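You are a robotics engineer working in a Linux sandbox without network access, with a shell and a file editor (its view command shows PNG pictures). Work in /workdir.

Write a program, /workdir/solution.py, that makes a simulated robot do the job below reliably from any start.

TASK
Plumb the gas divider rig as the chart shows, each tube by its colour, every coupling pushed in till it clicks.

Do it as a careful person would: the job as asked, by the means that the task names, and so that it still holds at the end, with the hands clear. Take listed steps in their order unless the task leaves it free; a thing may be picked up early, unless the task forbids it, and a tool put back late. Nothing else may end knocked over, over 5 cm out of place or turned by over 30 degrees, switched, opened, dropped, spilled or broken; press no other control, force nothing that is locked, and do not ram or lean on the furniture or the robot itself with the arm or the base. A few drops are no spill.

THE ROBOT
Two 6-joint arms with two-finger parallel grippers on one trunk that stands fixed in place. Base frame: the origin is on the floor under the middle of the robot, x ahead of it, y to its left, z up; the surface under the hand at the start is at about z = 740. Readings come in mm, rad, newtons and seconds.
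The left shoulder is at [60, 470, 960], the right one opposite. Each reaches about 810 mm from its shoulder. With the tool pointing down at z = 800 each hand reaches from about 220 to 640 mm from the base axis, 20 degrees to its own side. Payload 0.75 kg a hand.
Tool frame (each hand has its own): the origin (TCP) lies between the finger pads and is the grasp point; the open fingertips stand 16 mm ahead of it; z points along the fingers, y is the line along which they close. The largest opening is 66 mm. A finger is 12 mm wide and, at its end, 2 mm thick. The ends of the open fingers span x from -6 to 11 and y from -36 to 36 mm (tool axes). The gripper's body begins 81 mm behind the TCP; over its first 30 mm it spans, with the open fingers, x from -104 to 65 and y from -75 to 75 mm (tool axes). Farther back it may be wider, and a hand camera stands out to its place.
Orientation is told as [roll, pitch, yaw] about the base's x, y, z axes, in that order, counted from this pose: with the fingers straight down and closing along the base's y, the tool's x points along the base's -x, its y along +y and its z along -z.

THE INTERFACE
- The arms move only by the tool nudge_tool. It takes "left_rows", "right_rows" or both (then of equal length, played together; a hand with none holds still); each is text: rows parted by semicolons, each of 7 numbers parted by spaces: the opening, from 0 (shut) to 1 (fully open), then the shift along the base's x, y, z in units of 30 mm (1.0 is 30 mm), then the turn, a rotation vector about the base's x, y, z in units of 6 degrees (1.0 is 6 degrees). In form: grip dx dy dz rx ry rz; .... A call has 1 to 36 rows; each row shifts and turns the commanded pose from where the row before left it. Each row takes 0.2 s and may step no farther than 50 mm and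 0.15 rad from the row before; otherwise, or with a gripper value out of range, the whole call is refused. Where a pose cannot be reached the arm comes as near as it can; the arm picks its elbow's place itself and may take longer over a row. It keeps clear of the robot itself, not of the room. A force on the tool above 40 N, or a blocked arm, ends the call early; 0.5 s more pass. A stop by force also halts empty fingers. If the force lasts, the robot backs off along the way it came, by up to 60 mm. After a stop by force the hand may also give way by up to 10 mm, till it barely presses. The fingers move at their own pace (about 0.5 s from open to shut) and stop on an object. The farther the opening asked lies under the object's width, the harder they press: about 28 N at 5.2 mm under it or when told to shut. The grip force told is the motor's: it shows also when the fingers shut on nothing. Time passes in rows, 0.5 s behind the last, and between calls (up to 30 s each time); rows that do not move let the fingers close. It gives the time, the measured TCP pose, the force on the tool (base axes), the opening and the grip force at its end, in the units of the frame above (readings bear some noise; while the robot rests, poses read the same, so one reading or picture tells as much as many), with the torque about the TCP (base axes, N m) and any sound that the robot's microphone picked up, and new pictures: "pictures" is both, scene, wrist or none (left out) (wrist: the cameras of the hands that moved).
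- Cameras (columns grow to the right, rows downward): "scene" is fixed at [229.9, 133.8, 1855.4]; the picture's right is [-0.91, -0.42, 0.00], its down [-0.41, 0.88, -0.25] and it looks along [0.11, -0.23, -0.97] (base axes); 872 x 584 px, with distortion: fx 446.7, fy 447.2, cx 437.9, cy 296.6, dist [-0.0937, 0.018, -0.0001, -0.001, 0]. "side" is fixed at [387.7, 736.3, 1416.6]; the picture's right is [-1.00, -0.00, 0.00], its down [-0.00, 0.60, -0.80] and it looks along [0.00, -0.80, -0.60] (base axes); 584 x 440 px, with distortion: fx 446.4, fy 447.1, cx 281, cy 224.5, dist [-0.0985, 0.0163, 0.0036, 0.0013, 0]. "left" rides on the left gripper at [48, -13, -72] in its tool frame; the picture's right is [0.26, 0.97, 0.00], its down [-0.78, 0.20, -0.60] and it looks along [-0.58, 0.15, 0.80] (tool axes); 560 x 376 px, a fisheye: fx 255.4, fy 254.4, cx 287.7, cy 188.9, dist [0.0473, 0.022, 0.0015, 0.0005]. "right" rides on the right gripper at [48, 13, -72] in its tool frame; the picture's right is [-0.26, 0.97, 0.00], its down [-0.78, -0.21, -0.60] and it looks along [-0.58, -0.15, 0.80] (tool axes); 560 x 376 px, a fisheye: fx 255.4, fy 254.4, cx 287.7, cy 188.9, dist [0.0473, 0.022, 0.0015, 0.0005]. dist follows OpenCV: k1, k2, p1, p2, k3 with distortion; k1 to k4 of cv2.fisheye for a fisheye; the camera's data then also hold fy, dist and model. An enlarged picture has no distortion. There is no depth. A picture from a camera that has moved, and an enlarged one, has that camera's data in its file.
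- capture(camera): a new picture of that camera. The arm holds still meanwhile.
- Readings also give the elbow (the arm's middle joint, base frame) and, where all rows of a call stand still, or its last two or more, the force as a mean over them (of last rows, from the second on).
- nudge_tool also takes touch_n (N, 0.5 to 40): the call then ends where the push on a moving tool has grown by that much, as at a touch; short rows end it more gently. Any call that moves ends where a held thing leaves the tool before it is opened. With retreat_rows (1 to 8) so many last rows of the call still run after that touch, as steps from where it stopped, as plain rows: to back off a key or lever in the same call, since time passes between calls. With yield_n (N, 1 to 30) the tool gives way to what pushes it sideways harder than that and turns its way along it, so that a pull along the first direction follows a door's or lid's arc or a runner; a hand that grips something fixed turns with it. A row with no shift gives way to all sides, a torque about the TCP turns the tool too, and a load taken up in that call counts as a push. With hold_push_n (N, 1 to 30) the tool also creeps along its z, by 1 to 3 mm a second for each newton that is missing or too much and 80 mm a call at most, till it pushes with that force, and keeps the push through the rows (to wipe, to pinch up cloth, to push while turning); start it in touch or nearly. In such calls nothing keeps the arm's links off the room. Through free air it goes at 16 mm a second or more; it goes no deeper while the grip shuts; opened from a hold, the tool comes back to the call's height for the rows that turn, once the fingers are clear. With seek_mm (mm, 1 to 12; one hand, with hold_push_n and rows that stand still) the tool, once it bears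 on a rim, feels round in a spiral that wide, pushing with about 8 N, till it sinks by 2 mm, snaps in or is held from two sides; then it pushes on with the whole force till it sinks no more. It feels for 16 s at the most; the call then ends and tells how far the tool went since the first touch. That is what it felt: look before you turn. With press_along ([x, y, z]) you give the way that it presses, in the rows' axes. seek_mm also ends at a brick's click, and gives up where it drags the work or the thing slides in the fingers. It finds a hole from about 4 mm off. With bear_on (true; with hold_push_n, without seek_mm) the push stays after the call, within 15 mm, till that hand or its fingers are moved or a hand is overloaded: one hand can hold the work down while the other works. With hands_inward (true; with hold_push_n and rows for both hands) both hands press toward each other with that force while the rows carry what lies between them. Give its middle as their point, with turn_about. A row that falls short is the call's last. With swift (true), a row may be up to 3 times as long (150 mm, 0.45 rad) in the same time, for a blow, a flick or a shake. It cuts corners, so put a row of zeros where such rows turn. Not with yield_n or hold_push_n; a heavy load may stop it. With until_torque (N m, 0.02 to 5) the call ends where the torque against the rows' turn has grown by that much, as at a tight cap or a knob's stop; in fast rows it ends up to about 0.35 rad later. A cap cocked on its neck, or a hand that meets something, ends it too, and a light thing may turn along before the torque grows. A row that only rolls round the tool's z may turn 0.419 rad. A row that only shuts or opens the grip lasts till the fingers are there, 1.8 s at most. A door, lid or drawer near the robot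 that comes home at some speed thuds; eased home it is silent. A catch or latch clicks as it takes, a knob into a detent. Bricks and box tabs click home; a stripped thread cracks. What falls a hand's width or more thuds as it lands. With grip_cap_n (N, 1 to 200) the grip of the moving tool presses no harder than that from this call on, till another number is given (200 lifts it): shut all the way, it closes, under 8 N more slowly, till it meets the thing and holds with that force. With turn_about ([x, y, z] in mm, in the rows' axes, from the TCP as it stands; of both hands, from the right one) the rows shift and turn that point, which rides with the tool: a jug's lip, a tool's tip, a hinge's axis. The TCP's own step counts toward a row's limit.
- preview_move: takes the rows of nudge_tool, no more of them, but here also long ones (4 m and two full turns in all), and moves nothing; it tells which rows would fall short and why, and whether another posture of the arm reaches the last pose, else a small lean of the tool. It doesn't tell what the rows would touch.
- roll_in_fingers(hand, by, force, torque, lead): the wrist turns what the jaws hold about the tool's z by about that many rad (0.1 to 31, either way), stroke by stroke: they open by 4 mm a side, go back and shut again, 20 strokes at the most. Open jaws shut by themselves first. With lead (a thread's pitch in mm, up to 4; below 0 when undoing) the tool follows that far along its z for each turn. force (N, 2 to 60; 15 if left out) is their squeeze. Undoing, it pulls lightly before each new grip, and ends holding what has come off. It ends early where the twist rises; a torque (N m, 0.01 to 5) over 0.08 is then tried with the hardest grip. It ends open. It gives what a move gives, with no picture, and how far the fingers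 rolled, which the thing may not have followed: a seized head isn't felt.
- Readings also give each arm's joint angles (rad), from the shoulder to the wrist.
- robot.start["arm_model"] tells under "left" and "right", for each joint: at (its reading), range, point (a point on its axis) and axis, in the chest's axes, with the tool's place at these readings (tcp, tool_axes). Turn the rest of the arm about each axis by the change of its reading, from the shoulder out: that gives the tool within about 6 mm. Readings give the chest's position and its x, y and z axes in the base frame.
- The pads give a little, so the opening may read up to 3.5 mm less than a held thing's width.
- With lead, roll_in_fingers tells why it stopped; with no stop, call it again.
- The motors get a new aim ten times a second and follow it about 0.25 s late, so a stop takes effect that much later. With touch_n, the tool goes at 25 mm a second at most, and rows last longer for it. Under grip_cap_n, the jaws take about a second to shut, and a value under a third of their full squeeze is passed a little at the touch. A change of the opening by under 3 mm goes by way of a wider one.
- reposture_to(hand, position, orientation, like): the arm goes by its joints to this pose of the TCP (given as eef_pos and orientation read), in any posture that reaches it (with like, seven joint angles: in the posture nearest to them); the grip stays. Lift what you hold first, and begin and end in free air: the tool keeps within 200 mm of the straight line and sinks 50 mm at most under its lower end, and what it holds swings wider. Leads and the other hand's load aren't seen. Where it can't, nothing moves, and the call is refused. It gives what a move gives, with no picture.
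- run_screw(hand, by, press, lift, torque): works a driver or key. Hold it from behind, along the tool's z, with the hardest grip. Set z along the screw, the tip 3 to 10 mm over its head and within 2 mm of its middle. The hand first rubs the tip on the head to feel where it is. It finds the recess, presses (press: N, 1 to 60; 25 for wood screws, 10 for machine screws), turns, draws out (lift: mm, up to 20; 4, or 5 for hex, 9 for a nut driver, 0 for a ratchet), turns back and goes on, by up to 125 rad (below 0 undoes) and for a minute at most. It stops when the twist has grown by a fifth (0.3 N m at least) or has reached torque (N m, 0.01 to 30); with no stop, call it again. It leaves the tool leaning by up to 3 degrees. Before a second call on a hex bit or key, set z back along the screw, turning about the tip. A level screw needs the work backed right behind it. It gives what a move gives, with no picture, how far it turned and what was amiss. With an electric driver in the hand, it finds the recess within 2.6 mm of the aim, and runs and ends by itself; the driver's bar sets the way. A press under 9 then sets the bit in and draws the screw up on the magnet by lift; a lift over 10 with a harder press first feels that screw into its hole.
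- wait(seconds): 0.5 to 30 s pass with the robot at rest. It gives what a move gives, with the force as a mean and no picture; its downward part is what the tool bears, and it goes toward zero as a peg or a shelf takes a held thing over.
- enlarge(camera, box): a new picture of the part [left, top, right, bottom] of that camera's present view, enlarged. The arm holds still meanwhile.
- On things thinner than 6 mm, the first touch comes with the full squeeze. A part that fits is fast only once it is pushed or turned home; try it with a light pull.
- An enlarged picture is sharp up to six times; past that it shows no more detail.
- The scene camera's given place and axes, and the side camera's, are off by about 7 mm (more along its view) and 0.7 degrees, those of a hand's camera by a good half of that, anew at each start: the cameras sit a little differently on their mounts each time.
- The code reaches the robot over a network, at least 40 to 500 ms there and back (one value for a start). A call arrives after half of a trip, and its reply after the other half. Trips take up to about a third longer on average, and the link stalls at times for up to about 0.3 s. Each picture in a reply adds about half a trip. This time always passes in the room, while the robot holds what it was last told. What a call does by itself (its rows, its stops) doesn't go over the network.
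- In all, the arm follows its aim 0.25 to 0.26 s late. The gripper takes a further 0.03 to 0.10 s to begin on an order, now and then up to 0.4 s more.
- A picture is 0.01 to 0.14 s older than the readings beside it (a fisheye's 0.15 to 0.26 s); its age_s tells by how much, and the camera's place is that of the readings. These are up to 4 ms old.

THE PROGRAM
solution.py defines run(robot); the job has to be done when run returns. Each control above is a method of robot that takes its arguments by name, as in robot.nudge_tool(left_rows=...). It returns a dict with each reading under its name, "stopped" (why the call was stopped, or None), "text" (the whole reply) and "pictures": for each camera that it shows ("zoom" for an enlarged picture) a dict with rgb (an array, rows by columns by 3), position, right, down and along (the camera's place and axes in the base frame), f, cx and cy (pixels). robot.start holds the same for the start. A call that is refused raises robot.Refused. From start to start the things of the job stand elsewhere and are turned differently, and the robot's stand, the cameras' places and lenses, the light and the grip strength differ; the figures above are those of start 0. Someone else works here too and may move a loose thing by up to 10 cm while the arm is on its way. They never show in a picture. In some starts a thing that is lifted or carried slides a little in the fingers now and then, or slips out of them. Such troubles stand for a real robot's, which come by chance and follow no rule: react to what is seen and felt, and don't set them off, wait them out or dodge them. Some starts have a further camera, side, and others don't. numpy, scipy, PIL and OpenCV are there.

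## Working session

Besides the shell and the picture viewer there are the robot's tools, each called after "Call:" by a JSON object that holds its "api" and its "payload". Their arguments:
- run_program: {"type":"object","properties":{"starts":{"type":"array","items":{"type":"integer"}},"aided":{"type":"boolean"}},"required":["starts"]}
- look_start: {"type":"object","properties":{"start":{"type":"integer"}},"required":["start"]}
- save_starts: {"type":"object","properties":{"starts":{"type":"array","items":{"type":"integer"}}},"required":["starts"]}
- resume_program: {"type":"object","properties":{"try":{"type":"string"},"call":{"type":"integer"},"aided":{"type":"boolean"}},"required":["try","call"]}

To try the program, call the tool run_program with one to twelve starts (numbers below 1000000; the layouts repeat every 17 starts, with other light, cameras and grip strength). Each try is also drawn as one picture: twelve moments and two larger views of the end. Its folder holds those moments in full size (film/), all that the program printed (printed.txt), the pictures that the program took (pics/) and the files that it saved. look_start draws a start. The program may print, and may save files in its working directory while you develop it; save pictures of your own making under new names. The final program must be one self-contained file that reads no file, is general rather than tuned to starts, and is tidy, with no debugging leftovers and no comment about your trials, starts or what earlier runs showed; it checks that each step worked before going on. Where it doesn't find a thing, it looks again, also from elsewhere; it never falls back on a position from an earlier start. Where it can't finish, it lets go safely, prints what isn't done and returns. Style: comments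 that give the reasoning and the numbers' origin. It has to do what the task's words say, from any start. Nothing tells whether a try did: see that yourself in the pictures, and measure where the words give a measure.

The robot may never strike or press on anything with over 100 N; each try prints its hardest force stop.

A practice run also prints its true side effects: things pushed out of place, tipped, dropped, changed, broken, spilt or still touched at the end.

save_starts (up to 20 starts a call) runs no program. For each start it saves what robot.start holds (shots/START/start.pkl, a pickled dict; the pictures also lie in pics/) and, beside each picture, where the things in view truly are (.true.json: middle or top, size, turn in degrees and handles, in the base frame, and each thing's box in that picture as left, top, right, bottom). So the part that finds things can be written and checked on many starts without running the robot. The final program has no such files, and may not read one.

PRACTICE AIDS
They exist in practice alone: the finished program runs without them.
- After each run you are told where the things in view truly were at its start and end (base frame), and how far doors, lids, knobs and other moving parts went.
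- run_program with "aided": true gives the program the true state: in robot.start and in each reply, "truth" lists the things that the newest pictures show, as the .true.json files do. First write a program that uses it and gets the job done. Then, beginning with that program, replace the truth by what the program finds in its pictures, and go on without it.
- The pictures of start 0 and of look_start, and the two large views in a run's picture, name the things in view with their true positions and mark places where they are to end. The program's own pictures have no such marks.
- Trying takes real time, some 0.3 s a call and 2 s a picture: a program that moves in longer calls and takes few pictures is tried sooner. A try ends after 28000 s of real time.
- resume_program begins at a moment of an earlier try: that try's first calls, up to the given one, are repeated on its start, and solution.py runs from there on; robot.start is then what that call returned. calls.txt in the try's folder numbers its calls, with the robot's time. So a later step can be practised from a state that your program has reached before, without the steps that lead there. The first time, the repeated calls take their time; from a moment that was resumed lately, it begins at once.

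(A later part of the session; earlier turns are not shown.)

```bash
cd /workdir && cat build.sh && wc -l src/*.py && cat src/a_base.py src/b_vision.py
```

```text
#!/bin/sh
cd /workdir; cat src/*.py > core.py
  193 src/a_base.py
  380 src/b_vision.py
  187 src/c_motion.py
  104 src/d_survey.py
  246 src/e_bench.py
  207 src/f_plan.py
  213 src/g_skills.py
  161 src/h_job.py
 1691 total
"""Plumbs the gas divider rig: five coloured tubes, ten push-in couplings.

The arms' readings are degrees off, so the program first calibrates each arm and its camera on the rig's row of
ports and on its own fingertips.  Then, one coupling at a time, it maps the bench with the hand cameras, picks a
coupling that lies free, measures it in the fingers, aims it at its port and pushes till it clicks.

Lengths are in mm and angles in rad, unless a name or a comment says degrees.  A pose is (position, 3 x 3 axes).
Places are in the rig's frame: origin on the bench under the leftmost port, x into the panels, y to the left, z up.
"""
import copy
import itertools
from collections import Counter, namedtuple

import cv2
import numpy as np
from scipy.ndimage import map_coordinates
from scipy.optimize import least_squares
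from scipy.spatial import cKDTree

DEG = np.pi / 180
X, Y, Z = np.eye(3)
DOWNWARD = np.diag([-1.0, 1.0, -1.0])       # the tool's axes at zero roll, pitch and yaw

# ---------------------------------------------------------------------------------------------------------------
# The things of the job.  Sizes are measured in calibrated pictures; where the things stand is found anew each time.

BENCH = 740.0               # its height in the robot's base frame
PORT_NAMES = ['supply SPAN', 'supply AIR', 'scrubber IN', 'scrubber OUT', 'divider SPAN', 'divider AIR',
              'divider MIX', 'flow meter IN', 'flow meter OUT', 'analyser feed IN']
PORTS = np.array([[0, -s, 40.0] for s in (0, 74, 184, 250, 344, 412, 480, 574, 640, 752)])
RING_RADIUS = 12.1          # outer edge of the dark line round a port's brass disc
BRASS_RADIUS = 11.1         # inner edge of that line
BORE_RADIUS = 3.5           # the dark middle
# The five cases, the scrubber's cartridge and the room behind them with the chart, as (low corner, high corner).
CASES = np.array([[[0, -112, 0], [80, 38, 100]], [[0, -282, 0], [80, -152, 100]], [[0, -517, 0], [100, -307, 140]],
                  [[0, -672, 0], [90, -542, 160]], [[0, -802, 0], [80, -702, 100]],
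                  [[12, -240, 0], [62, -194, 170]], [[115, -900, 0], [400, 150, 400]]], float)
# What the chart shows: the two ports of each tube, the left one first.
CHART = {'yellow': (1, 2), 'red': (0, 4), 'blue': (3, 5), 'green': (6, 7), 'purple': (8, 9)}
COLOUR_OF = {port: colour for colour in CHART for port in CHART[colour]}
HUES = {'red': 0, 'yellow': 47, 'green': 135, 'blue': 215, 'purple': 275}      # degrees, after white balance
BRASS_HUE = 40

# A coupling along its own axis, counted from the middle of its coloured body: (from, to, radius).
BODY, COLLAR, STEM = (-14.0, 14.0, 7.3), (-20.0, -14.0, 4.5), (14.0, 28.0, 3.0)
TUBE_RADIUS, TUBE_LENGTH = 2.0, 400.0
HOME = STEM[1] - STEM[0]    # how deep the stem is in the port when the body meets the panel
LYING = 7.0                 # height of the axis of a coupling on the bench

# ---------------------------------------------------------------------------------------------------------------
# The hand, in the tool frame.  For a finger, y counts outward from the inner face of its tip.

# Three straight edges of a finger that its camera sees against the room: front, tip and rear.
FINGER_EDGES = np.array([[[-1.25, 0, 16], [-12.0, 2.9, -15]], [[8.45, 0, 16], [-1.25, 0, 16]],
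                         [[12.9, 11.1, -5], [8.45, 2.65, 16]]])
# Cross sections of a finger, from the tip up: z, x from, x to, y from, y to.
FINGER = np.array([[16, -1.3, 8.5, 0, 2.7], [-30, -17, 18.2, 4.3, 21], [-37, -19.5, 24.5, 5, 25],
                   [-47, -23, 27, 6, 30], [-62, -23, 22, 7, 34]])
# The slide bar, the hand camera and the housing that stands out ahead, as (low corner, high corner).
HAND_BOXES = np.array([[[-40, -35, -96], [38, 35, -81]], [[-22, -75, -96], [22, 75, -62]],
                       [[36, -27, -92], [65, 27, -62]], [[-116, -24, -135], [-84, 24, -95]],
                       [[-84, -24, -140], [-60, 24, -106]]], float)
# Middle of the pads, 5 mm from their end: there lies a coupling's axis when the fingertips touch the bench.
PAD = np.array([3.5, 0, 11.0])
FULL_OPENING = 66.0
PICK_OPENING = 30.0         # 8 mm to spare on each side of a coupling


class Setback(Exception):
    """A step didn't work; the job goes on from a fresh look at the bench."""


def unit(v):
    return v / np.maximum(np.linalg.norm(v, axis=-1, keepdims=True), 1e-12)


def rotation(vector):
    return cv2.Rodrigues(np.asarray(vector, float))[0]


def rotation_vector(axes):
    sine = np.array([axes[2, 1] - axes[1, 2], axes[0, 2] - axes[2, 0], axes[1, 0] - axes[0, 1]]) / 2
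    return unit(sine) * np.arctan2(np.linalg.norm(sine), (np.trace(axes) - 1) / 2)


def wrap(angle):
    return (angle + np.pi) % (2 * np.pi) - np.pi


def heading(yaw, pitch=0.0, roll=0.0):
    """Axes whose x points along yaw, raised by pitch, and rolled about that line."""
    return rotation(Z * yaw) @ rotation(-Y * pitch) @ rotation(X * roll)


def hand_axes(yaw, tilt, roll=0.0):
    """Tool axes with the fingers pointing down, swung forward by tilt, and rolled about the level line along yaw."""
    return heading(yaw, 0, roll) @ rotation(-Y * tilt) @ DOWNWARD


def to_world(pose, points):
    return pose[0] + points @ pose[1].T


def to_local(pose, points):
    return (points - pose[0]) @ pose[1]


def compose(outer, inner):
    return to_world(outer, inner[0]), outer[1] @ inner[1]


def invert(pose):
    return -pose[0] @ pose[1], pose[1].T


def shifted(pose, shift):
    return pose[0] + shift, pose[1]


def grid(*ranges):
    return np.stack(np.meshgrid(*ranges, indexing='ij'), -1).reshape(-1, len(ranges))


# ---------------------------------------------------------------------------------------------------------------
# Arms

class Arm:
    """One arm's kinematics, calibration and newest readings.

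    Its six angles are: waist, upper arm from the vertical, elbow bend, forearm roll, wrist bend and wrist roll.
    What the readings are off by is, to about a millimetre, a fixed offset in each angle and in the shoulder's pose.
    """

    def __init__(self, name, start):
        self.name = name
        self.side = 1 if name == 'left' else -1
        model = start['arm_model'][name]
        shoulder, elbow, wrist = (np.array(model['point'][i]) for i in (1, 3, 5))
        self.upper, self.fore = np.linalg.norm(elbow - shoulder), np.linalg.norm(wrist - elbow)
        self.reach = np.linalg.norm(np.array(model['tcp']) - wrist)
        self.told_shoulder = shoulder + np.array(start['chest position'])
        # Until the rig is found, places count from the bench's level under the robot.
        self.shoulder = self.told_shoulder - Z * BENCH, np.eye(3)
        self.offsets = np.zeros(6)
        self.read(start)
        picture = start['pictures'][name]
        camera = np.array(picture['position']) - self.told_shoulder, camera_axes(picture)
        self.mount = self.told_mount = compose(invert(self.chain(self.read_angles)), camera)
        self.lens = Lens(picture)

    def read(self, reply):
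        roll, pitch, yaw = reply[self.name + '_orientation']
        pose = np.array(reply[self.name + '_eef_pos']) - self.told_shoulder, heading(yaw, -pitch, roll) @ DOWNWARD
        self.read_angles = self.solve(pose, bent_back=reply[self.name + '_joint angles'][5] < 0)
        self.opening = reply[self.name + '_opening']
        self.force = np.array(reply[self.name + '_ft_force'])

    def chain(self, q):
        """The tool's pose from the shoulder."""
        waist = rotation(Z * q[0])
        fore = waist @ rotation(Y * (q[1] + q[2]))
        axes = fore @ rotation(Z * q[3]) @ rotation(Y * q[4]) @ rotation(Z * q[5])
        elbow = self.upper * waist @ np.array([np.sin(q[1]), 0, np.cos(q[1])])
        return elbow + self.fore * fore[:, 2] + self.reach * axes[:, 2], axes

    def solve(self, pose, bent_back=False):
        """The inverse of chain(), elbow up.  Out of reach the arm comes out straight, which strain() refuses."""
        x, y, z = pose[0] - self.reach * pose[1][:, 2]
        cosine = (x * x + y * y + z * z - self.upper ** 2 - self.fore ** 2) / (2 * self.upper * self.fore)
        bend = np.arccos(min(cosine, 1))
        lean = np.arctan2(np.hypot(x, y), z) - np.arctan2(self.fore * np.sin(bend),
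                                                          self.upper + self.fore * np.cos(bend))
        waist = np.arctan2(y, x)
        m = (rotation(Z * waist) @ rotation(Y * (lean + bend))).T @ pose[1]
        s = -1 if bent_back else 1
        return np.array([waist, lean, bend, np.arctan2(s * m[1, 2], s * m[0, 2]),
                         s * np.arccos(min(m[2, 2], 1)), np.arctan2(s * m[2, 1], -s * m[2, 0])])

    def forward(self, angles):
        return compose(self.shoulder, self.chain(angles))

    def inverse(self, pose):
        return self.solve(compose(invert(self.shoulder), pose))

    @property
    def angles(self):
        return self.read_angles + self.offsets

    @property
    def pose(self):
        return self.forward(self.angles)


# ---------------------------------------------------------------------------------------------------------------
# Pictures

def camera_axes(picture):
    u, _, vt = np.linalg.svd(np.array([picture['right'], picture['down'], picture['along']], float).T)
    return u @ vt


class Lens:
    """Pixels from directions in the camera's own axes and back, for a fisheye or an enlarged picture."""

    def __init__(self, picture):
        self.focal = np.array([picture['f'], picture.get('fy', picture['f'])], float)
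        self.centre = np.array([picture['cx'], picture['cy']], float)
        self.fisheye = np.array(picture['dist']) if picture.get('model') == 'fisheye' else None
        self.size = np.array(picture['rgb'].shape[1::-1])

    def _bend(self, angle):
        return angle * np.polyval(np.r_[self.fisheye[::-1], 1], angle * angle)

    def pixels(self, points):
        if self.fisheye is None:
            flat = points[..., :2] / np.maximum(points[..., 2:], 1e-3)
        else:
            off_axis = np.linalg.norm(points[..., :2], axis=-1, keepdims=True)
            flat = unit(points[..., :2]) * self._bend(np.arctan2(off_axis, points[..., 2:]))
        return flat * self.focal + self.centre

    def rays(self, pixels):
        flat = (np.asarray(pixels, float) - self.centre) / self.focal
        if self.fisheye is None:
            return unit(np.concatenate([flat, np.ones_like(flat[..., :1])], -1))
        table = np.linspace(0, 1.6, 800)
        angle = np.interp(np.linalg.norm(flat, axis=-1, keepdims=True), self._bend(table), table)
        return np.concatenate([unit(flat) * np.sin(angle), np.cos(angle)], -1)


class View:
    """A hand camera's picture, white-balanced, with the arm's readings at that moment."""

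    def __init__(self, arm, picture):
        self.arm, self.read_angles, self.opening = arm, arm.read_angles, arm.opening
        self.lens = Lens(picture)
        rgb = cv2.GaussianBlur(np.asarray(picture['rgb'], np.float32), (0, 0), 0.6)
        # Bench, panels and walls are grey and fill most of any picture, so the median colour is the cast.
        light = rgb[::4, ::4].reshape(-1, 3) + 1
        light = light[light.min(1) > 0.5 * np.percentile(light.min(1), 85)]
        self.rgb = rgb / np.median(light / light.mean(1, keepdims=True), 0).astype(np.float32)
        self.level = float(np.median(light))
        self.hsv = cv2.cvtColor(self.rgb, cv2.COLOR_RGB2HSV)
        self.seen, self.masks = self.beyond_fingers(), {}
        self.place()

    def place(self):
        """Sets the tool's and the camera's pose by the arm's present calibration."""
        self.tool = self.arm.forward(self.read_angles + self.arm.offsets)
        self.pose = compose(self.tool, self.arm.mount)

    def project(self, points):
        return self.lens.pixels(to_local(self.pose, points))

    def rays(self, pixels):
        return self.lens.rays(pixels) @ self.pose[1].T

    def at_height(self, pixels, height):
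        rays = self.rays(pixels)
        return self.pose[0] + rays * (height - self.pose[0][2]) / np.minimum(rays[..., 2:], -1e-3)

    def scale(self, points):
        """Pixels to a millimetre at these points."""
        local = to_local(self.pose, points)
        return self.lens.focal[0] / (local[..., 2] if self.lens.fisheye is None else np.linalg.norm(local, axis=-1))

    def mask(self, hue, strength=1.0):
        """1 where the picture has this hue.  The tubes' hues lie 45 degrees or more apart; the bench is grey."""
        if (hue, strength) not in self.masks:
            h, s, v = cv2.split(self.hsv)
            self.masks[hue, strength] = ((abs((h - hue + 180) % 360 - 180) < 22) & (s > 0.3 * strength)
                                         & (s * v > 0.13 * strength * self.level)).astype(np.uint8)
        return self.masks[hue, strength]

    def verdict(self, colour):
        """1 on a tube of this colour, -1 where there is none, and 0 where it is faint, hidden or may be the rig."""
        if colour not in self.masks:
            tinted = sum(self.mask(hue) for hue in HUES.values()) + self.mask(HUES[colour], 0.55)
            own = (self.mask(HUES[colour]) > 0) & ~self._on_rig(colour)
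            self.masks[colour] = own.astype(np.int8) - ((tinted == 0) & (self.seen > 0))
        return self.masks[colour]

    def _on_rig(self, colour):
        """Where this colour may be the rig's: yellow on the brass ports, any colour behind the grey front panels."""
        on_rig = self.mask(HUES[colour]) > 0
        rays = self.rays(np.argwhere(on_rig)[:, ::-1])
        points = (self.pose[0] - rays * self.pose[0][0] / np.maximum(rays[:, :1], 1e-3))[:, None, 1:]
        on_panel = ((points > CASES[:5, 0, 1:] + 6) & (points < CASES[:5, 1, 1:] - 6)).all(2).any(1)
        on_port = np.linalg.norm(points - PORTS[:, 1:], axis=2).min(1) < RING_RADIUS + 3
        on_rig[on_rig] = (points[:, 0, 1] > -3) & (~on_panel | (on_port & (colour == 'yellow')))
        return on_rig

    def tint(self, hue):
        """How much of this hue each pixel has.  It is linear in the light, so blur doesn't shift its edges."""
        h, s, v = cv2.split(self.hsv)
        return s * v * np.clip(2.2 - abs((h - hue + 180) % 360 - 180) / 18, 0, 1) / self.level

    def without(self, hidden):
        """A copy of this view in which these pixels tell nothing."""
        view = copy.copy(self)
        view.hsv, view.seen, view.masks = self.hsv * ~hidden[..., None], self.seen * ~hidden, {}
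        return view

    def strip(self, low, high):
        """True on the pixels that may show a tube, lying or plugged in, within this range of y."""
        pixels = np.indices(self.seen.shape)[::-1].transpose(1, 2, 0)
        ys = self.at_height(pixels, np.array([0, PORTS[0, 2]])[:, None, None, None])[..., 1]
        return (ys.max(0) > low) & (ys.min(0) < high)

    def beyond_fingers(self, sides=(1, -1)):
        """1 where the picture shows the room, 0 on these fingers and outside the fisheye's circle."""
        seen = np.ones(self.rgb.shape[:2], np.uint8)
        if self.lens.fisheye is not None:
            seen = cv2.circle(seen * 0, tuple(int(c) for c in self.lens.centre), int(1.18 * self.lens.focal[0]), 1, -1)
        for corners in finger_points(self.opening, 5, sides):
            pixels = self.lens.pixels(to_local(self.arm.mount, corners))
            cv2.fillConvexPoly(seen, cv2.convexHull(pixels.clip(-5e3, 5e3).astype(np.int32)), 0)
        return cv2.erode(seen, np.ones((5, 5), np.uint8))


def finger_points(opening, count, sides=(1, -1)):
    """For each convex stretch of each finger, the corners of so many cross sections, in the tool frame."""
    return [np.vstack([grid(s[1:3], side * (s[3:5] + opening / 2), s[:1]) for s in np.linspace(a, b, count)])
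            for side in sides for a, b in zip(FINGER, FINGER[1:])]


def sample(image, pixels, outside=np.nan):
    return map_coordinates(image, [pixels[..., 1], pixels[..., 0]], np.float32, order=1, cval=outside)


def fit_outline(outline, image, start, spread, reaches, least_step, prior=None):
    """Moves a model till its outline lies on the image's edges.

    outline(x) gives a function from parameters to the pixels of the edge points in sight at x, and for each point
    the direction in which the image should fall.  Edges are sought within each of the reaches (pixels) in turn.
    Gives the parameters, and which points ended on an edge.
    """
    x = np.array(start, float)
    prior = x.copy() if prior is None else prior
    half = max(0.8, reaches[-1] / 3)
    for reach in reaches:
        pixels_at, normals = outline(x)
        pixels = pixels_at(x)
        offsets = np.linspace(-reach, reach, 41 + 2 * int(reach))
        probes = pixels[:, None] + offsets[:, None] * normals[:, None]
        across = half * normals[:, None]
        along = across[..., ::-1] * [1, -1]
        steps = np.nan_to_num(sum(sample(image, probes + k * along - across) - sample(image, probes + k * along + across)
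                                  for k in (-1, 0, 1)) / 3)
        best = (steps * (1 - 0.3 * (offsets / reach) ** 2)).argmax(1)
        index = np.arange(len(best))
        edges, weights = probes[index, best], np.clip(steps[index, best] / least_step - 0.5, 0, 1)
        noise = reach / 5

        def misses(y):
            return ((pixels_at(y) - edges) * normals).sum(1) / noise

        x = least_squares(lambda y: np.r_[soften(misses(y)) * weights, (y - prior) / spread], x, x_scale=spread,
                          max_nfev=8).x
    return x, (abs(misses(x)) < 2) & (weights > 0.3)


def soften(misses):
    """Residuals whose squares grow only logarithmically (Cauchy's loss), so that wrong matches count little."""
    return np.sign(misses) * np.sqrt(np.log1p(misses * misses))


def left_normals(pixels, ahead):
    return unit(ahead - pixels)[:, ::-1] * [-1, 1]


def fit_mount(view):
    """The camera's true place on the hand, from the edges of the open fingers, and the share of them found."""
    points, ahead = [], []
    for side, ((a, b), count) in itertools.product((1, -1), zip(FINGER_EDGES, (14, 6, 12))):
        line = np.linspace(a + 0.12 * (b - a), a + 0.88 * (b - a), count) + Y * view.opening / 2
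        points.append(line * [1, side, 1])
        ahead.append((line + side * 0.01 * (b - a)) * [1, side, 1])
    points, ahead = np.vstack(points), np.vstack(ahead)
    told = view.arm.told_mount

    def mount(x):
        return told[0] + x[:3], told[1] @ rotation(x[3:])

    def pixels_at(x, which=points):
        return view.lens.pixels(to_local(mount(x), which))

    normals = left_normals(pixels_at(np.zeros(6)), pixels_at(np.zeros(6), ahead))
    grey = view.rgb.mean(2) / view.level
    dark = -np.minimum(grey, 0.9)
    # The mount is off by about 4 mm each way; try all shifts up to four times that, then refine the best.
    shifts = grid(*[np.arange(-16, 16.1, 1.0)] * 3)
    trial = view.lens.pixels((points[::2] - told[0] - shifts[:, None]) @ told[1])
    pixel = view.lens.focal[0] / 100
    falls = sample(dark, trial - pixel * normals[::2], 0) - sample(dark, trial + pixel * normals[::2], 0)
    start = np.r_[shifts[falls.clip(-0.1, 0.3).sum(1).argmax()], 0, 0, 0]
    x, found = fit_outline(lambda x: (pixels_at, normals), -grey, start,
                           np.r_[[4.0] * 3, [0.2 * DEG] * 3], pixel * np.array([1.5, 0.8, 0.5]), 0.05, np.zeros(6))
    return mount(x), found.mean()


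# ---------------------------------------------------------------------------------------------------------------
# Ports

def find_discs(view):
    """Pixels of the middles of brass ellipses with a dark middle."""
    brass = view.mask(BRASS_HUE)
    middles = []
    for contour in cv2.findContours(brass, cv2.RETR_EXTERNAL, cv2.CHAIN_APPROX_NONE)[0]:
        if len(contour) < 14:
            continue
        middle, (short, long), angle = cv2.fitEllipse(contour)
        if not 0.3 * long < short or short < 3 or not np.all((np.array(middle) > long / 2)
                                                             & (middle < view.lens.size - long / 2)):
            continue
        rim = contour[:, 0] - np.array(middle)
        radii = np.linalg.norm(rim @ rotation(Z * angle * DEG)[:2, :2] / [short / 2, long / 2], axis=1)
        darker = sample(view.rgb[..., 0], np.array([middle]))[0] / np.median(sample(view.rgb[..., 0], middle + 0.7 * rim))
        if np.sqrt(np.mean((radii - 1) ** 2)) * short / 2 < 0.42 + 0.005 * short and darker < 0.85:
            middles.append(middle)
    return np.array(middles).reshape(-1, 2)


def name_discs(view, discs):
    """Which port each disc is, as {port: pixel}, from the row's uneven spacing alone.

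    A camera that is turned wrongly shows the row under a projective map.  Each three discs matched to three ports
    give such a map; the right one brings at least three more discs onto ports.
    """
    points = view.at_height(discs, PORTS[0, 2])[:, :2]
    order = np.argsort(-points[:, 1])
    points, discs = points[order], discs[order]
    places = -PORTS[:, 1]
    triples = places[np.array(list(itertools.combinations(range(len(places)), 3)))]
    best, best_score = {}, 0
    for three in map(list, itertools.combinations(range(len(points)), 3)):
        along = unit(points[three[2]] - points[three[0]])
        t = (points - points[three[1]]) @ along
        in_line = abs((points - points[three[0]]) @ [along[1], -along[0]]) < 6
        if in_line.sum() < 6 or not in_line[three[1]] or np.diff(t[three]).min() < 30:
            continue
        # place = (a t + b) / (c t + 1)
        system = np.stack([np.broadcast_to(t[three], triples.shape), np.ones_like(triples), -triples * t[three]], -1)
        a, b, c = np.linalg.solve(system, triples[..., None]).transpose(1, 0, 2)
        misses = abs(((a * t + b) / (c * t + 1))[..., None] - places)
        near = (misses.min(2) < 5) & in_line
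        likely = (abs(np.log(abs(a - b * c))) < 0.3) & (abs(c) < 8e-4)     # what 10 degrees of error can do
        scores = (near * (1 - misses.min(2) / 10)).sum(1) * likely[:, 0] * (near.sum(1) >= 6)
        k = scores.argmax()
        if scores[k] > best_score:
            best_score, best = scores[k], {int(misses[k, i].argmin()): discs[i] for i in np.flatnonzero(near[k])}
    return best


def fit_port(view, middle, hidden):
    """Where a port truly is by this close view, and how many edge points say so.  hidden(pixels) masks the coupling."""
    angles = np.linspace(0, 2 * np.pi, 60, endpoint=False)
    outward = np.c_[0 * angles, np.cos(angles), np.sin(angles)]
    # The picture darkens inward at the ring's outer edge and at the bore, and outward at the edge of the brass.
    points = np.vstack([outward * RING_RADIUS, outward * BRASS_RADIUS, outward[::2] * BORE_RADIUS])
    falls = np.vstack([-outward, outward, -outward[::2]])
    tangents = np.cross(falls, X)
    red = view.rgb[..., 0] / view.level
    pixel = view.scale(middle)

    def outline(x):
        pixels = view.project(x + points)
        keep = (sample(view.seen, pixels, 0) > 0.5) & ~hidden(pixels)
        normals = left_normals(pixels, view.project(x + points + 0.01 * tangents))
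        normals *= np.sign(((view.project(x + points + 0.01 * falls) - pixels) * normals).sum(1))[:, None]
        return (lambda y: view.project(y + points[keep])), normals[keep]

    pixels_at, normals = outline(middle)
    if len(normals) < 20:
        return middle, 0
    shifts = grid([0], *[np.arange(-7, 7.1, 0.35)] * 2)
    trial = pixels_at((middle + shifts)[:, None])
    steps = np.nan_to_num(sample(red, trial - 0.35 * pixel * normals) - sample(red, trial + 0.35 * pixel * normals))
    start = middle + shifts[steps.clip(-0.15, 0.15).sum(1).argmax()]
    x, found = fit_outline(outline, red, start, np.array([1.0, 3.0, 3.0]), pixel * np.array([0.7, 0.5, 0.4]), 0.04, middle)
    return x, int(found.sum())


# ---------------------------------------------------------------------------------------------------------------
# Couplings

def ray_hits(origin, rays, part):
    """How far each ray goes till it meets a cylinder (from, to, radius) along x; inf where it misses."""
    low, high, radius = part
    (ox, oy, oz), (dx, dy, dz) = np.moveaxis(origin, -1, 0), np.moveaxis(rays, -1, 0)
    a, b = dy * dy + dz * dz + 1e-12, dy * oy + dz * oz
    root = b * b - a * (oy * oy + oz * oz - radius ** 2)
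    half = np.sqrt(np.maximum(root, 0))
    ends = (low - ox) / (dx + 1e-12), (high - ox) / (dx + 1e-12)
    enter, leave = np.maximum((-b - half) / a, np.minimum(*ends)), np.minimum((-b + half) / a, np.maximum(*ends))
    return np.where((root > 0) & (enter < leave) & (enter > 0), enter, np.inf)


def part_in_sight(view, pose, pixels, parts):
    """Index of the part of a coupling at this pose (or at each of a stack of poses) that each pixel shows, or -1."""
    origin, rays = (view.pose[0] - pose[0])[..., None, :] @ pose[1], view.rays(pixels) @ pose[1]
    depths = np.array([ray_hits(origin, rays, part) for part in parts])
    return np.where(np.isfinite(depths.min(0)), depths.argmin(0), -1)


def best_match(views, colour, pose_of, trials, spacing=1.5):
    """Of these trial parameters, those whose drawing of a coupling agrees best with the views, and the agreement.

    That is the area in mm2, in the mean view, that has the right colour less the area that hasn't: 600 at best.
    """
    parts = [BODY, (COLLAR[0] - 14, COLLAR[0], TUBE_RADIUS), COLLAR, STEM]
    poses = [np.array(stack) for stack in zip(*map(pose_of, trials))]
    middle = poses[0].mean(0)
    patch = grid(*[np.arange(-42, 42.1, spacing)] * 2)
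    scores = np.zeros(len(trials))
    for view in views:
        scale = view.scale(middle)
        axes = view.project(poses[0] + np.linspace(-32, 26, 9)[:, None, None] * poses[1][..., 0]).reshape(-1, 2)
        pixels = view.project(middle) + scale * patch
        pixels = pixels[cKDTree(axes).query(pixels)[0] < 9 * scale]
        own = sample(np.maximum(view.verdict(colour), 2.0 * view.mask(HUES[colour]) - 1), pixels, 0)
        brass = (2 * sample(view.mask(BRASS_HUE), pixels, 0) - 1) * abs(own)
        part = part_in_sight(view, poses, pixels, parts)
        scores += np.array([own, own, -own, brass, 0 * own])[part, np.arange(len(pixels))].sum(1)
    return trials[scores.argmax()], scores.max() * spacing ** 2 / len(views)


def refine_match(views, colour, pose_of, x, steps):
    """Improves a match by trying a step either way in each parameter, with ever shorter steps."""
    moves = grid(*[(0, -step, step) if step else (0,) for step in steps])
    for share in (1, 0.6, 0.3):
        x, score = best_match(views, colour, pose_of, x + share * moves)
    return x, score


def coupling_outline(view, pose_of, seen):
    """The outline function (see fit_outline) of a coupling's coloured body."""
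    rear, front, radius = BODY
    # Parts 0 and 1 are the body and its bevelled rear end.  No edge is trusted beside the collar, which mirrors
    # the body, the tube, which bends, and the stem, whose brass looks yellow.
    parts = [(rear + 1, front, radius), (rear, front, radius - 1), (*COLLAR[:2], COLLAR[2] + 0.3),
             (-45, COLLAR[0], TUBE_RADIUS + 1), (*STEM[:2], STEM[2] + 0.5)]
    angles = np.linspace(0, 2 * np.pi, 56, endpoint=False)
    circle = np.c_[0 * angles, np.cos(angles), np.sin(angles)]

    def outline(x):
        pose = pose_of(x)
        eye = to_local(pose, view.pose[0])
        sides = np.arctan2(eye[2], eye[1]) + np.array([1, -1]) * np.arccos(min(1, radius / np.hypot(*eye[1:])))
        points = np.vstack([circle * radius + X * end for end in parts[0][:2]]
                           + [grid(np.arange(rear + 2, front, 2), [radius * np.cos(angle)], [radius * np.sin(angle)])
                              for angle in sides])
        tangents = np.where(np.arange(len(points))[:, None] < 2 * len(circle), np.cross(X, points), X)
        pixels = view.project(to_world(pose, points))
        normals = left_normals(pixels, view.project(to_world(pose, points + 0.01 * tangents)))
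        step = 0.25 * view.scale(pose[0]) * normals
        behind, ahead = (part_in_sight(view, pose, pixels + k * step, parts) for k in (-1, 1))
        falls = (behind >= 0).astype(int) - (ahead >= 0)
        keep = (falls != 0) & (behind < 2) & (ahead < 2) & (sample(seen, pixels, 0) > 0.5)
        return (lambda y: view.project(to_world(pose_of(y), points[keep]))), (normals * falls[:, None])[keep]

    return outline


def lying_pose(x):
    return x[:3], heading(x[3], x[4])


def held_pose(x):
    """A coupling's pose in the tool frame from its middle, the hand's tilt against it and its skew in the jaws."""
    return x[:3], hand_axes(x[4], x[3]).T
```

```bash
cd /workdir && cat src/c_motion.py src/d_survey.py
```

```text
# ---------------------------------------------------------------------------------------------------------------
# Moving

# Points over the hand's surface, 20 mm apart at the most.
HAND_POINTS = np.vstack([grid(*[np.linspace(a, b, 2 + int((b - a) / 20)) for a, b in box.T]) for box in HAND_BOXES]
                        + finger_points(PICK_OPENING, 3))
# How stiff the joints are, in N m to the rad: from how far they gave way while the hand pushed on a port.
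STIFFNESS = np.array([240, 500, 450, 70, 140, 50.0])


def clearance(pose):
    """Room to spare round the hand.  The fingers, which the camera watches, get 4 mm; the rest 10 mm or more."""
    points, body = to_world(pose, HAND_POINTS), HAND_POINTS[:, 2] < -60
    outside = np.maximum(CASES[:, 0] - points[:, None], points[:, None] - CASES[:, 1]).max(2).min(1)
    return min((outside - np.where(body, 10, 4)).min(), points[body, 2].min() - 2 * BODY[2])


def ramp(value, start, end):
    return max(0.0, (value / DEG - start) / (end - start))


class Hand(Arm):
    """An arm together with the calls that move it and look through its camera."""

    def __init__(self, robot, name):
        super().__init__(name, robot.start)
        self.robot = robot
        self.grip = min(1.0, self.opening / FULL_OPENING)
        # A joint moves only once its command leads by its band, which friction sets.  These first values come from
        # reversing in 1 mm steps; they change with the load, so each short reversal measures them anew.
        self.band = np.array([3.0, 15.0, 8.5, 2.0, 3.5, 1.5]) * 1e-3
        self.usual_band = self.band.copy()
        self.lead = np.zeros(6)
        self.knows_rig = self.clicked = False

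    def strain(self, angles):
        """0 for an easy posture, 1 at the edge of the reach, of a joint's range, or of the wrist's dead point."""
        q = angles - self.offsets
        return max(ramp(q[1], 68, 78.5), ramp(q[2], 65, 25), ramp(abs(q[3]), 120, 160), ramp(q[4], 24, 11),
                   ramp(q[4], 108, 122), ramp(abs(q[5]), 130, 168))

    def route(self, start, poses, pace=30.0):
        """Joint angles, one set per row, that take the TCP from the start angles in straight lines through the poses.

        The wrist's joints turn evenly, so that the way between two good postures never crosses its dead point.
        """
        route = [start]
        for pose in poses:
            first, last = route[-1], self.inverse(pose)
            origin = self.forward(first)[0]
            count = int(max(np.linalg.norm(pose[0] - origin), 300 * abs(last - first).max()) / pace) + 1
            for share in np.arange(1, count) / count:
                q = first + share * (last - first)
                for _ in range(5):
                    q[:3] += 0.7 * (self.inverse((origin + share * (pose[0] - origin), self.forward(q)[1])) - q)[:3]
                route.append(q)
            route.append(last)
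        return route[1:]

    def passable(self, route):
        """Whether a route is in reach and clear of the rig.  It may begin in a tight spot if it gets no tighter."""
        strains = [self.strain(q) for q in route]
        gaps = [clearance(self.forward(q)) for q in route]
        return max(strains) <= max(1.15, strains[0]) and min(gaps) >= min(-1.0, gaps[0])

    def call(self, control, **arguments):
        try:
            reply = control(**arguments)
        except self.robot.Refused as refusal:
            raise Setback('a call for the %s arm was refused: %s' % (self.name, refusal)) from refusal
        self.clicked |= any(sound in str(reply.get('heard')) for sound in ('snap', 'click'))
        return reply

    def play(self, aims, rest, **options):
        """Takes the command through these joint aims, holds it for some rows, and gives the last reply."""
        poses = [self.forward(q) for q in [self.read_angles + self.lead] + aims]
        steps = []
        for a, b in zip(poses, poses[1:]):
            shift, turn = b[0] - a[0], rotation_vector(b[1] @ a[1].T)
            parts = int(max(np.linalg.norm(shift) / 45, np.linalg.norm(turn) / 0.14)) + 1
            steps += [np.r_[shift / 30, turn / (6 * DEG)] / parts] * parts
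        rows = [' '.join('%.5f' % v for v in (self.grip, *step)) for step in steps + [np.zeros(6)] * rest]
        while rows:
            reply = self.call(self.robot.nudge_tool, **{self.name + '_rows': ';'.join(rows[:36])}, **options)
            rows = [] if reply['stopped'] else rows[36:]
            self.read(reply)
        return reply

    def follow(self, route, rest=1, touching=False, **options):
        """Moves along a route, each joint's command leading by its band.  A stop raises Setback."""
        before, old_lead = self.read_angles, self.lead
        lead, turned_at, aims = self.lead, self.angles, []
        for q in route:
            moving = abs(q - turned_at) > 1e-3
            lead = np.where(moving, self.band * np.sign(q - turned_at), lead)
            turned_at = np.where(moving, q, turned_at)
            aims.append(q - self.offsets + lead)
        reply = self.play(aims, rest, **options)
        moved, trailing = self.read_angles - before, aims[-1] - self.read_angles
        way = np.sign(lead)
        at_edge = (moved * way > 1.5e-3) | (trailing * way > self.band)
        if not touching and not reply['stopped'] and abs(moved[:3]).max() < 0.15:
            reversed_now = at_edge & (old_lead * way < -0.9 * self.band)
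            measured = np.clip((trailing * way + self.band) / 2, 0.5 * self.usual_band, 1.6 * self.usual_band)
            self.band = np.where(reversed_now, measured, self.band)
        self.lead = trailing if touching else np.where(at_edge, way * self.band, trailing.clip(-self.band, self.band))
        print('   ', getattr(self.robot, 'n', 0), self.name, self.pose[0].round(1), 'err', (self.pose[0] - self.forward(route[-1])[0]).round(1), (rotation_vector(self.pose[1] @ self.forward(route[-1])[1].T) / DEG).round(1), 'q', (self.read_angles / DEG).round().astype(int), 'dq', ((self.angles - route[-1]) * 1e3).round().astype(int), 'band', (self.band * 1e3).round().astype(int), 'F', self.force, self.opening, reply['stopped'] or '', reply.get('heard', ''), reply['time'], flush=True)  #D
        self.check(reply)
        return reply

    def move(self, *poses, pace=30.0, **options):
        return self.follow(self.route(self.angles, poses, pace), **options)

    def travel(self, pose, via=(), **options):
        """Goes through free air: straight if that is clear of the rig, else drawn back and up on the way."""
        here = via[-1] if via else self.pose
        for lift in (None, [-50, 0, 30], [-90, 0, 100]):
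            detour = [] if lift is None else [shifted(here, lift), shifted(pose, lift)]
            route = self.route(self.angles, [*via, *detour, pose])
            if self.passable([self.angles] + route):
                return self.follow(route, **options)
        raise Setback('no clear way for the %s arm' % self.name)

    def press(self, pose, force):
        """Pushes with the pads from this pose.

        A command that merely lies farther ahead makes the soft wrist swerve, which cocks a coupling and jams it.  So
        each joint's command leads by just what that joint gives way under its share of the force.
        """
        q = self.inverse(pose)
        levers = np.array([to_world(self.forward(q + 1e-3 * turn), PAD) - to_world(pose, PAD) for turn in np.eye(6)])
        way = ((self.inverse(shifted(pose, unit(force))) - q) / 3e-4).clip(-1, 1)
        aim = q - self.offsets + way * self.band + levers @ force / STIFFNESS
        reply = self.play([(self.read_angles + self.lead + aim) / 2, aim], 1)
        self.lead = aim - self.read_angles
        print('   ', getattr(self.robot, 'n', 0), 'press', force[0], (self.pose[0] - pose[0]).round(1), (rotation_vector(self.pose[1] @ pose[1].T) / DEG).round(1), 'F', self.force, reply['stopped'] or '', reply.get('heard', ''), [(t['centre'], t['yaw'], t['tilt']) for t in reply.get('truth', []) if 'coupling' in t['name'] and np.linalg.norm(np.array(t['centre']) - reply[self.name + '_eef_pos']) < 45])  #D
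        self.check(reply)

    def check(self, reply):
        if reply['stopped']:
            self.lead = np.zeros(6)     # a stop sets the command to where the arm is
            raise Setback('the %s arm %s' % (self.name, reply['stopped']))

    def relax(self):
        """Takes the command back to where the arm is, so that it presses on nothing."""
        self.play([self.read_angles], 1)
        self.lead = np.zeros(6)

        self.grip = opening / FULL_OPENING
        self.play([], 1)

    def stand_aside(self):
        """To its own side of the bench, above the rig's height and out of the other arm's way."""
        pose = self.shoulder[0] + [290, 0, 20], DOWNWARD
        if np.linalg.norm(self.pose[0] - pose[0]) > 40:
            self.travel(pose, rest=0) if self.knows_rig else self.move(pose, rest=0)

    def look_from(self, pose):
        # A fisheye picture is up to 0.26 s old and the arm follows 0.26 s late: two rows of rest cover both.
        reply = (self.travel if self.knows_rig else self.move)(pose, rest=2, pictures='wrist')
        return View(self, reply['pictures'][self.name])

    def overlook(self, spot, height):
        """A pose at this height from which the camera sees a spot of the bench, or None if that is out of reach.

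        The spot comes midway between the picture's edge and the fingertips.  Far from its shoulder the hand leans,
        to keep the elbow bent.
        """
        poses = []
        for tilt, roll in ((4, 0), (8, 10), (10, 20), (15, 30), (25, 35), (-12, 0), (-25, 0)):
            axes = hand_axes(-self.side * 15 * DEG, tilt * DEG, -self.side * roll * DEG)
            eye, sight = axes @ self.mount[0], axes @ rotation(-Y * 11 * DEG) @ Z
            poses.append((np.r_[spot, 0] + sight * (height + eye[2]) / sight[2] - eye, axes))
        pose = min(poses, key=lambda pose: max(0.5, self.strain(self.inverse(pose))))
        return pose if self.strain(self.inverse(pose)) < 1 else None

    def zoom(self, points):
        """An enlarged view that takes in these points."""
        local = to_local(compose(self.pose, self.mount), points)
        pixels = self.lens.pixels(local)
        middle, half = (pixels.min(0) + pixels.max(0)) / 2, np.clip(np.ptp(pixels, axis=0).max() / 2, 45, 150)
        middle = middle.clip(half, self.lens.size - half)
        box = [int(v) for v in np.r_[middle - half, middle + half]]
        return View(self, self.call(self.robot.enlarge, camera=self.name, box=box)['pictures']['zoom'])


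# ---------------------------------------------------------------------------------------------------------------
# Calibration

class Survey:
    """Finds where an arm stands against the rig, and its joints' offsets, from views of the ports."""

    # The TCP's x, its distance in y from the arm's own end of the row, and z; then yaw toward the arm's own side,
    # tilt and roll in degrees.  They spread each joint over its working range and keep the ports above the fingers.
    POSTURES = [(-130, 90, 225, -15, 15, 0), (-100, 170, 170, -50, 20, -15), (-90, 170, 100, -15, 30, -15),
                (-110, 300, 130, -15, 38, 0), (-110, 340, 150, 10, 36, 25), (-110, 190, 170, 15, 30, 10)]
    # How far each parameter is usually off: the shoulder's place (unknown along the bench) and lean, the six joints
    # (the waist also takes up the rig's yaw), and the camera's turn about the pads.
    SPREAD = np.r_[500, 500, 5, np.array([0.5, 0.5, 4, 0.7, 0.7, 2, 2, 2.5, 0.3, 0.3, 0.3]) * DEG]

    def __init__(self, hand):
        self.hand, self.place, self.mount = hand, hand.told_shoulder - Z * BENCH, hand.told_mount
        hand.shoulder, hand.offsets, hand.knows_rig = (self.place, np.eye(3)), np.zeros(6), False
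        self.sightings = []             # (view, {port: pixel})
        self.x = np.zeros(len(self.SPREAD))

    def _misses(self, x):
        """Applies the parameters to the arm, and gives how far the ports then show from their places, in mm."""
        turn = rotation(x[11:])
        self.hand.shoulder = self.place + x[:3], rotation([x[3], x[4], 0])
        self.hand.offsets = x[5:11].copy()
        self.hand.mount = compose((PAD - turn @ PAD, turn), self.mount)
        misses = []
        for view, named in self.sightings:
            view.place()
            ports = PORTS[list(named)]
            misses.append((view.project(ports) - list(named.values())) / view.scale(ports)[:, None])
        return np.vstack(misses)

    def _adjust(self):
        for noise in (8.0, 1.0):
            self.x = least_squares(lambda x: np.r_[3 * soften(self._misses(x).ravel() / noise), x / self.SPREAD],
                                   self.x, x_scale=np.minimum(self.SPREAD, 10), max_nfev=12, ftol=1e-3).x
        return np.linalg.norm(self._misses(self.x), axis=1)

    @staticmethod
    def _match(view):
        """Names the discs by where the ports are expected; the whole row may be shifted by up to 30 mm."""
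        discs = find_discs(view)
        gaps = (discs[:, None] - view.project(PORTS)) / view.scale(PORTS)[:, None]
        best = {}
        for shift in sorted(gaps[np.linalg.norm(gaps, axis=2) < 30], key=np.linalg.norm):
            near = np.argwhere(np.linalg.norm(gaps - shift, axis=2) < 14)
            best = max(best, {int(port): discs[disc] for disc, port in near}, key=len)
        return best

    def _find_mount(self, view):
        """Fits the camera's place to the open fingers: in this view, else with the bare bench behind them."""
        for tilt in (None, 0, -15):
            if tilt is not None:
                self.hand.grip = 1.0
                view = self.hand.look_from((self.place + [290, 0, 20], hand_axes(0, tilt * DEG)))
            self.mount, found = fit_mount(view)
            print('mount', self.mount[0].round(1), found)  #D
            if found > 0.75:
                return
        raise Setback("the %s camera doesn't show the fingers clearly" % self.hand.name)

    def _find_row(self):
        """Looks for the row of ports from several places well above everything on the bench."""
        side = self.hand.side
        for x, y, tilt in ((300, 150, 35), (280, 60, 42), (350, 240, 25), (340, 330, 35), (260, 150, 15)):
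            view = self.hand.look_from((np.array([x, side * y, 240]), hand_axes(-side * 20 * DEG, tilt * DEG)))
            named = name_discs(view, find_discs(view))
            print('row', self.hand.name, sorted(named))  #D
            if named:
                self.sightings.append((view, named))
                places = view.at_height(np.array(list(named.values())), PORTS[0, 2])
                self.x[:2] = np.median(PORTS[list(named)] - places, 0)[:2]
                self._adjust()
                self.hand.knows_rig = True
                return
        raise Setback("the %s camera doesn't find the rig's ports" % self.hand.name)

    def run(self, first_view):
        hand = self.hand
        self._find_mount(first_view)
        hand.grip = 0.0                 # shut fingers hide the least
        self._find_row()
        for farther in (0, 40):
            for x, y, z, yaw, tilt, roll in self.POSTURES:
                place = np.array([x - farther, -y if hand.side > 0 else PORTS[-1, 1] + y, z + farther])
                pose = place, hand_axes(hand.side * yaw * DEG, tilt * DEG, -hand.side * roll * DEG)
                if hand.strain(hand.inverse(pose)) > 1 or clearance(pose) < 25:
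                    print('skip posture', x, y, z, hand.strain(hand.inverse(pose)), clearance(pose))  #D
                    continue
                view = hand.look_from(pose)
                named = self._match(view)
                if named:
                    self.sightings.append((view, named))
                    before = np.linalg.norm(self._misses(self.x), axis=1)[-len(named):].round(1)  #D
                    self._adjust()
                    print('posture', sorted(named), before)  #D
            misses = self._adjust()
            print('survey', len(misses), np.percentile(misses, [50, 90, 100]).round(2), self.x[:3].round(1), (self.x[3:] / DEG).round(2))  #D
            if len(self.sightings) >= 5 and np.median(misses) < 1.5:
                return
        raise Setback("the %s camera's views of the ports don't agree" % hand.name)
```

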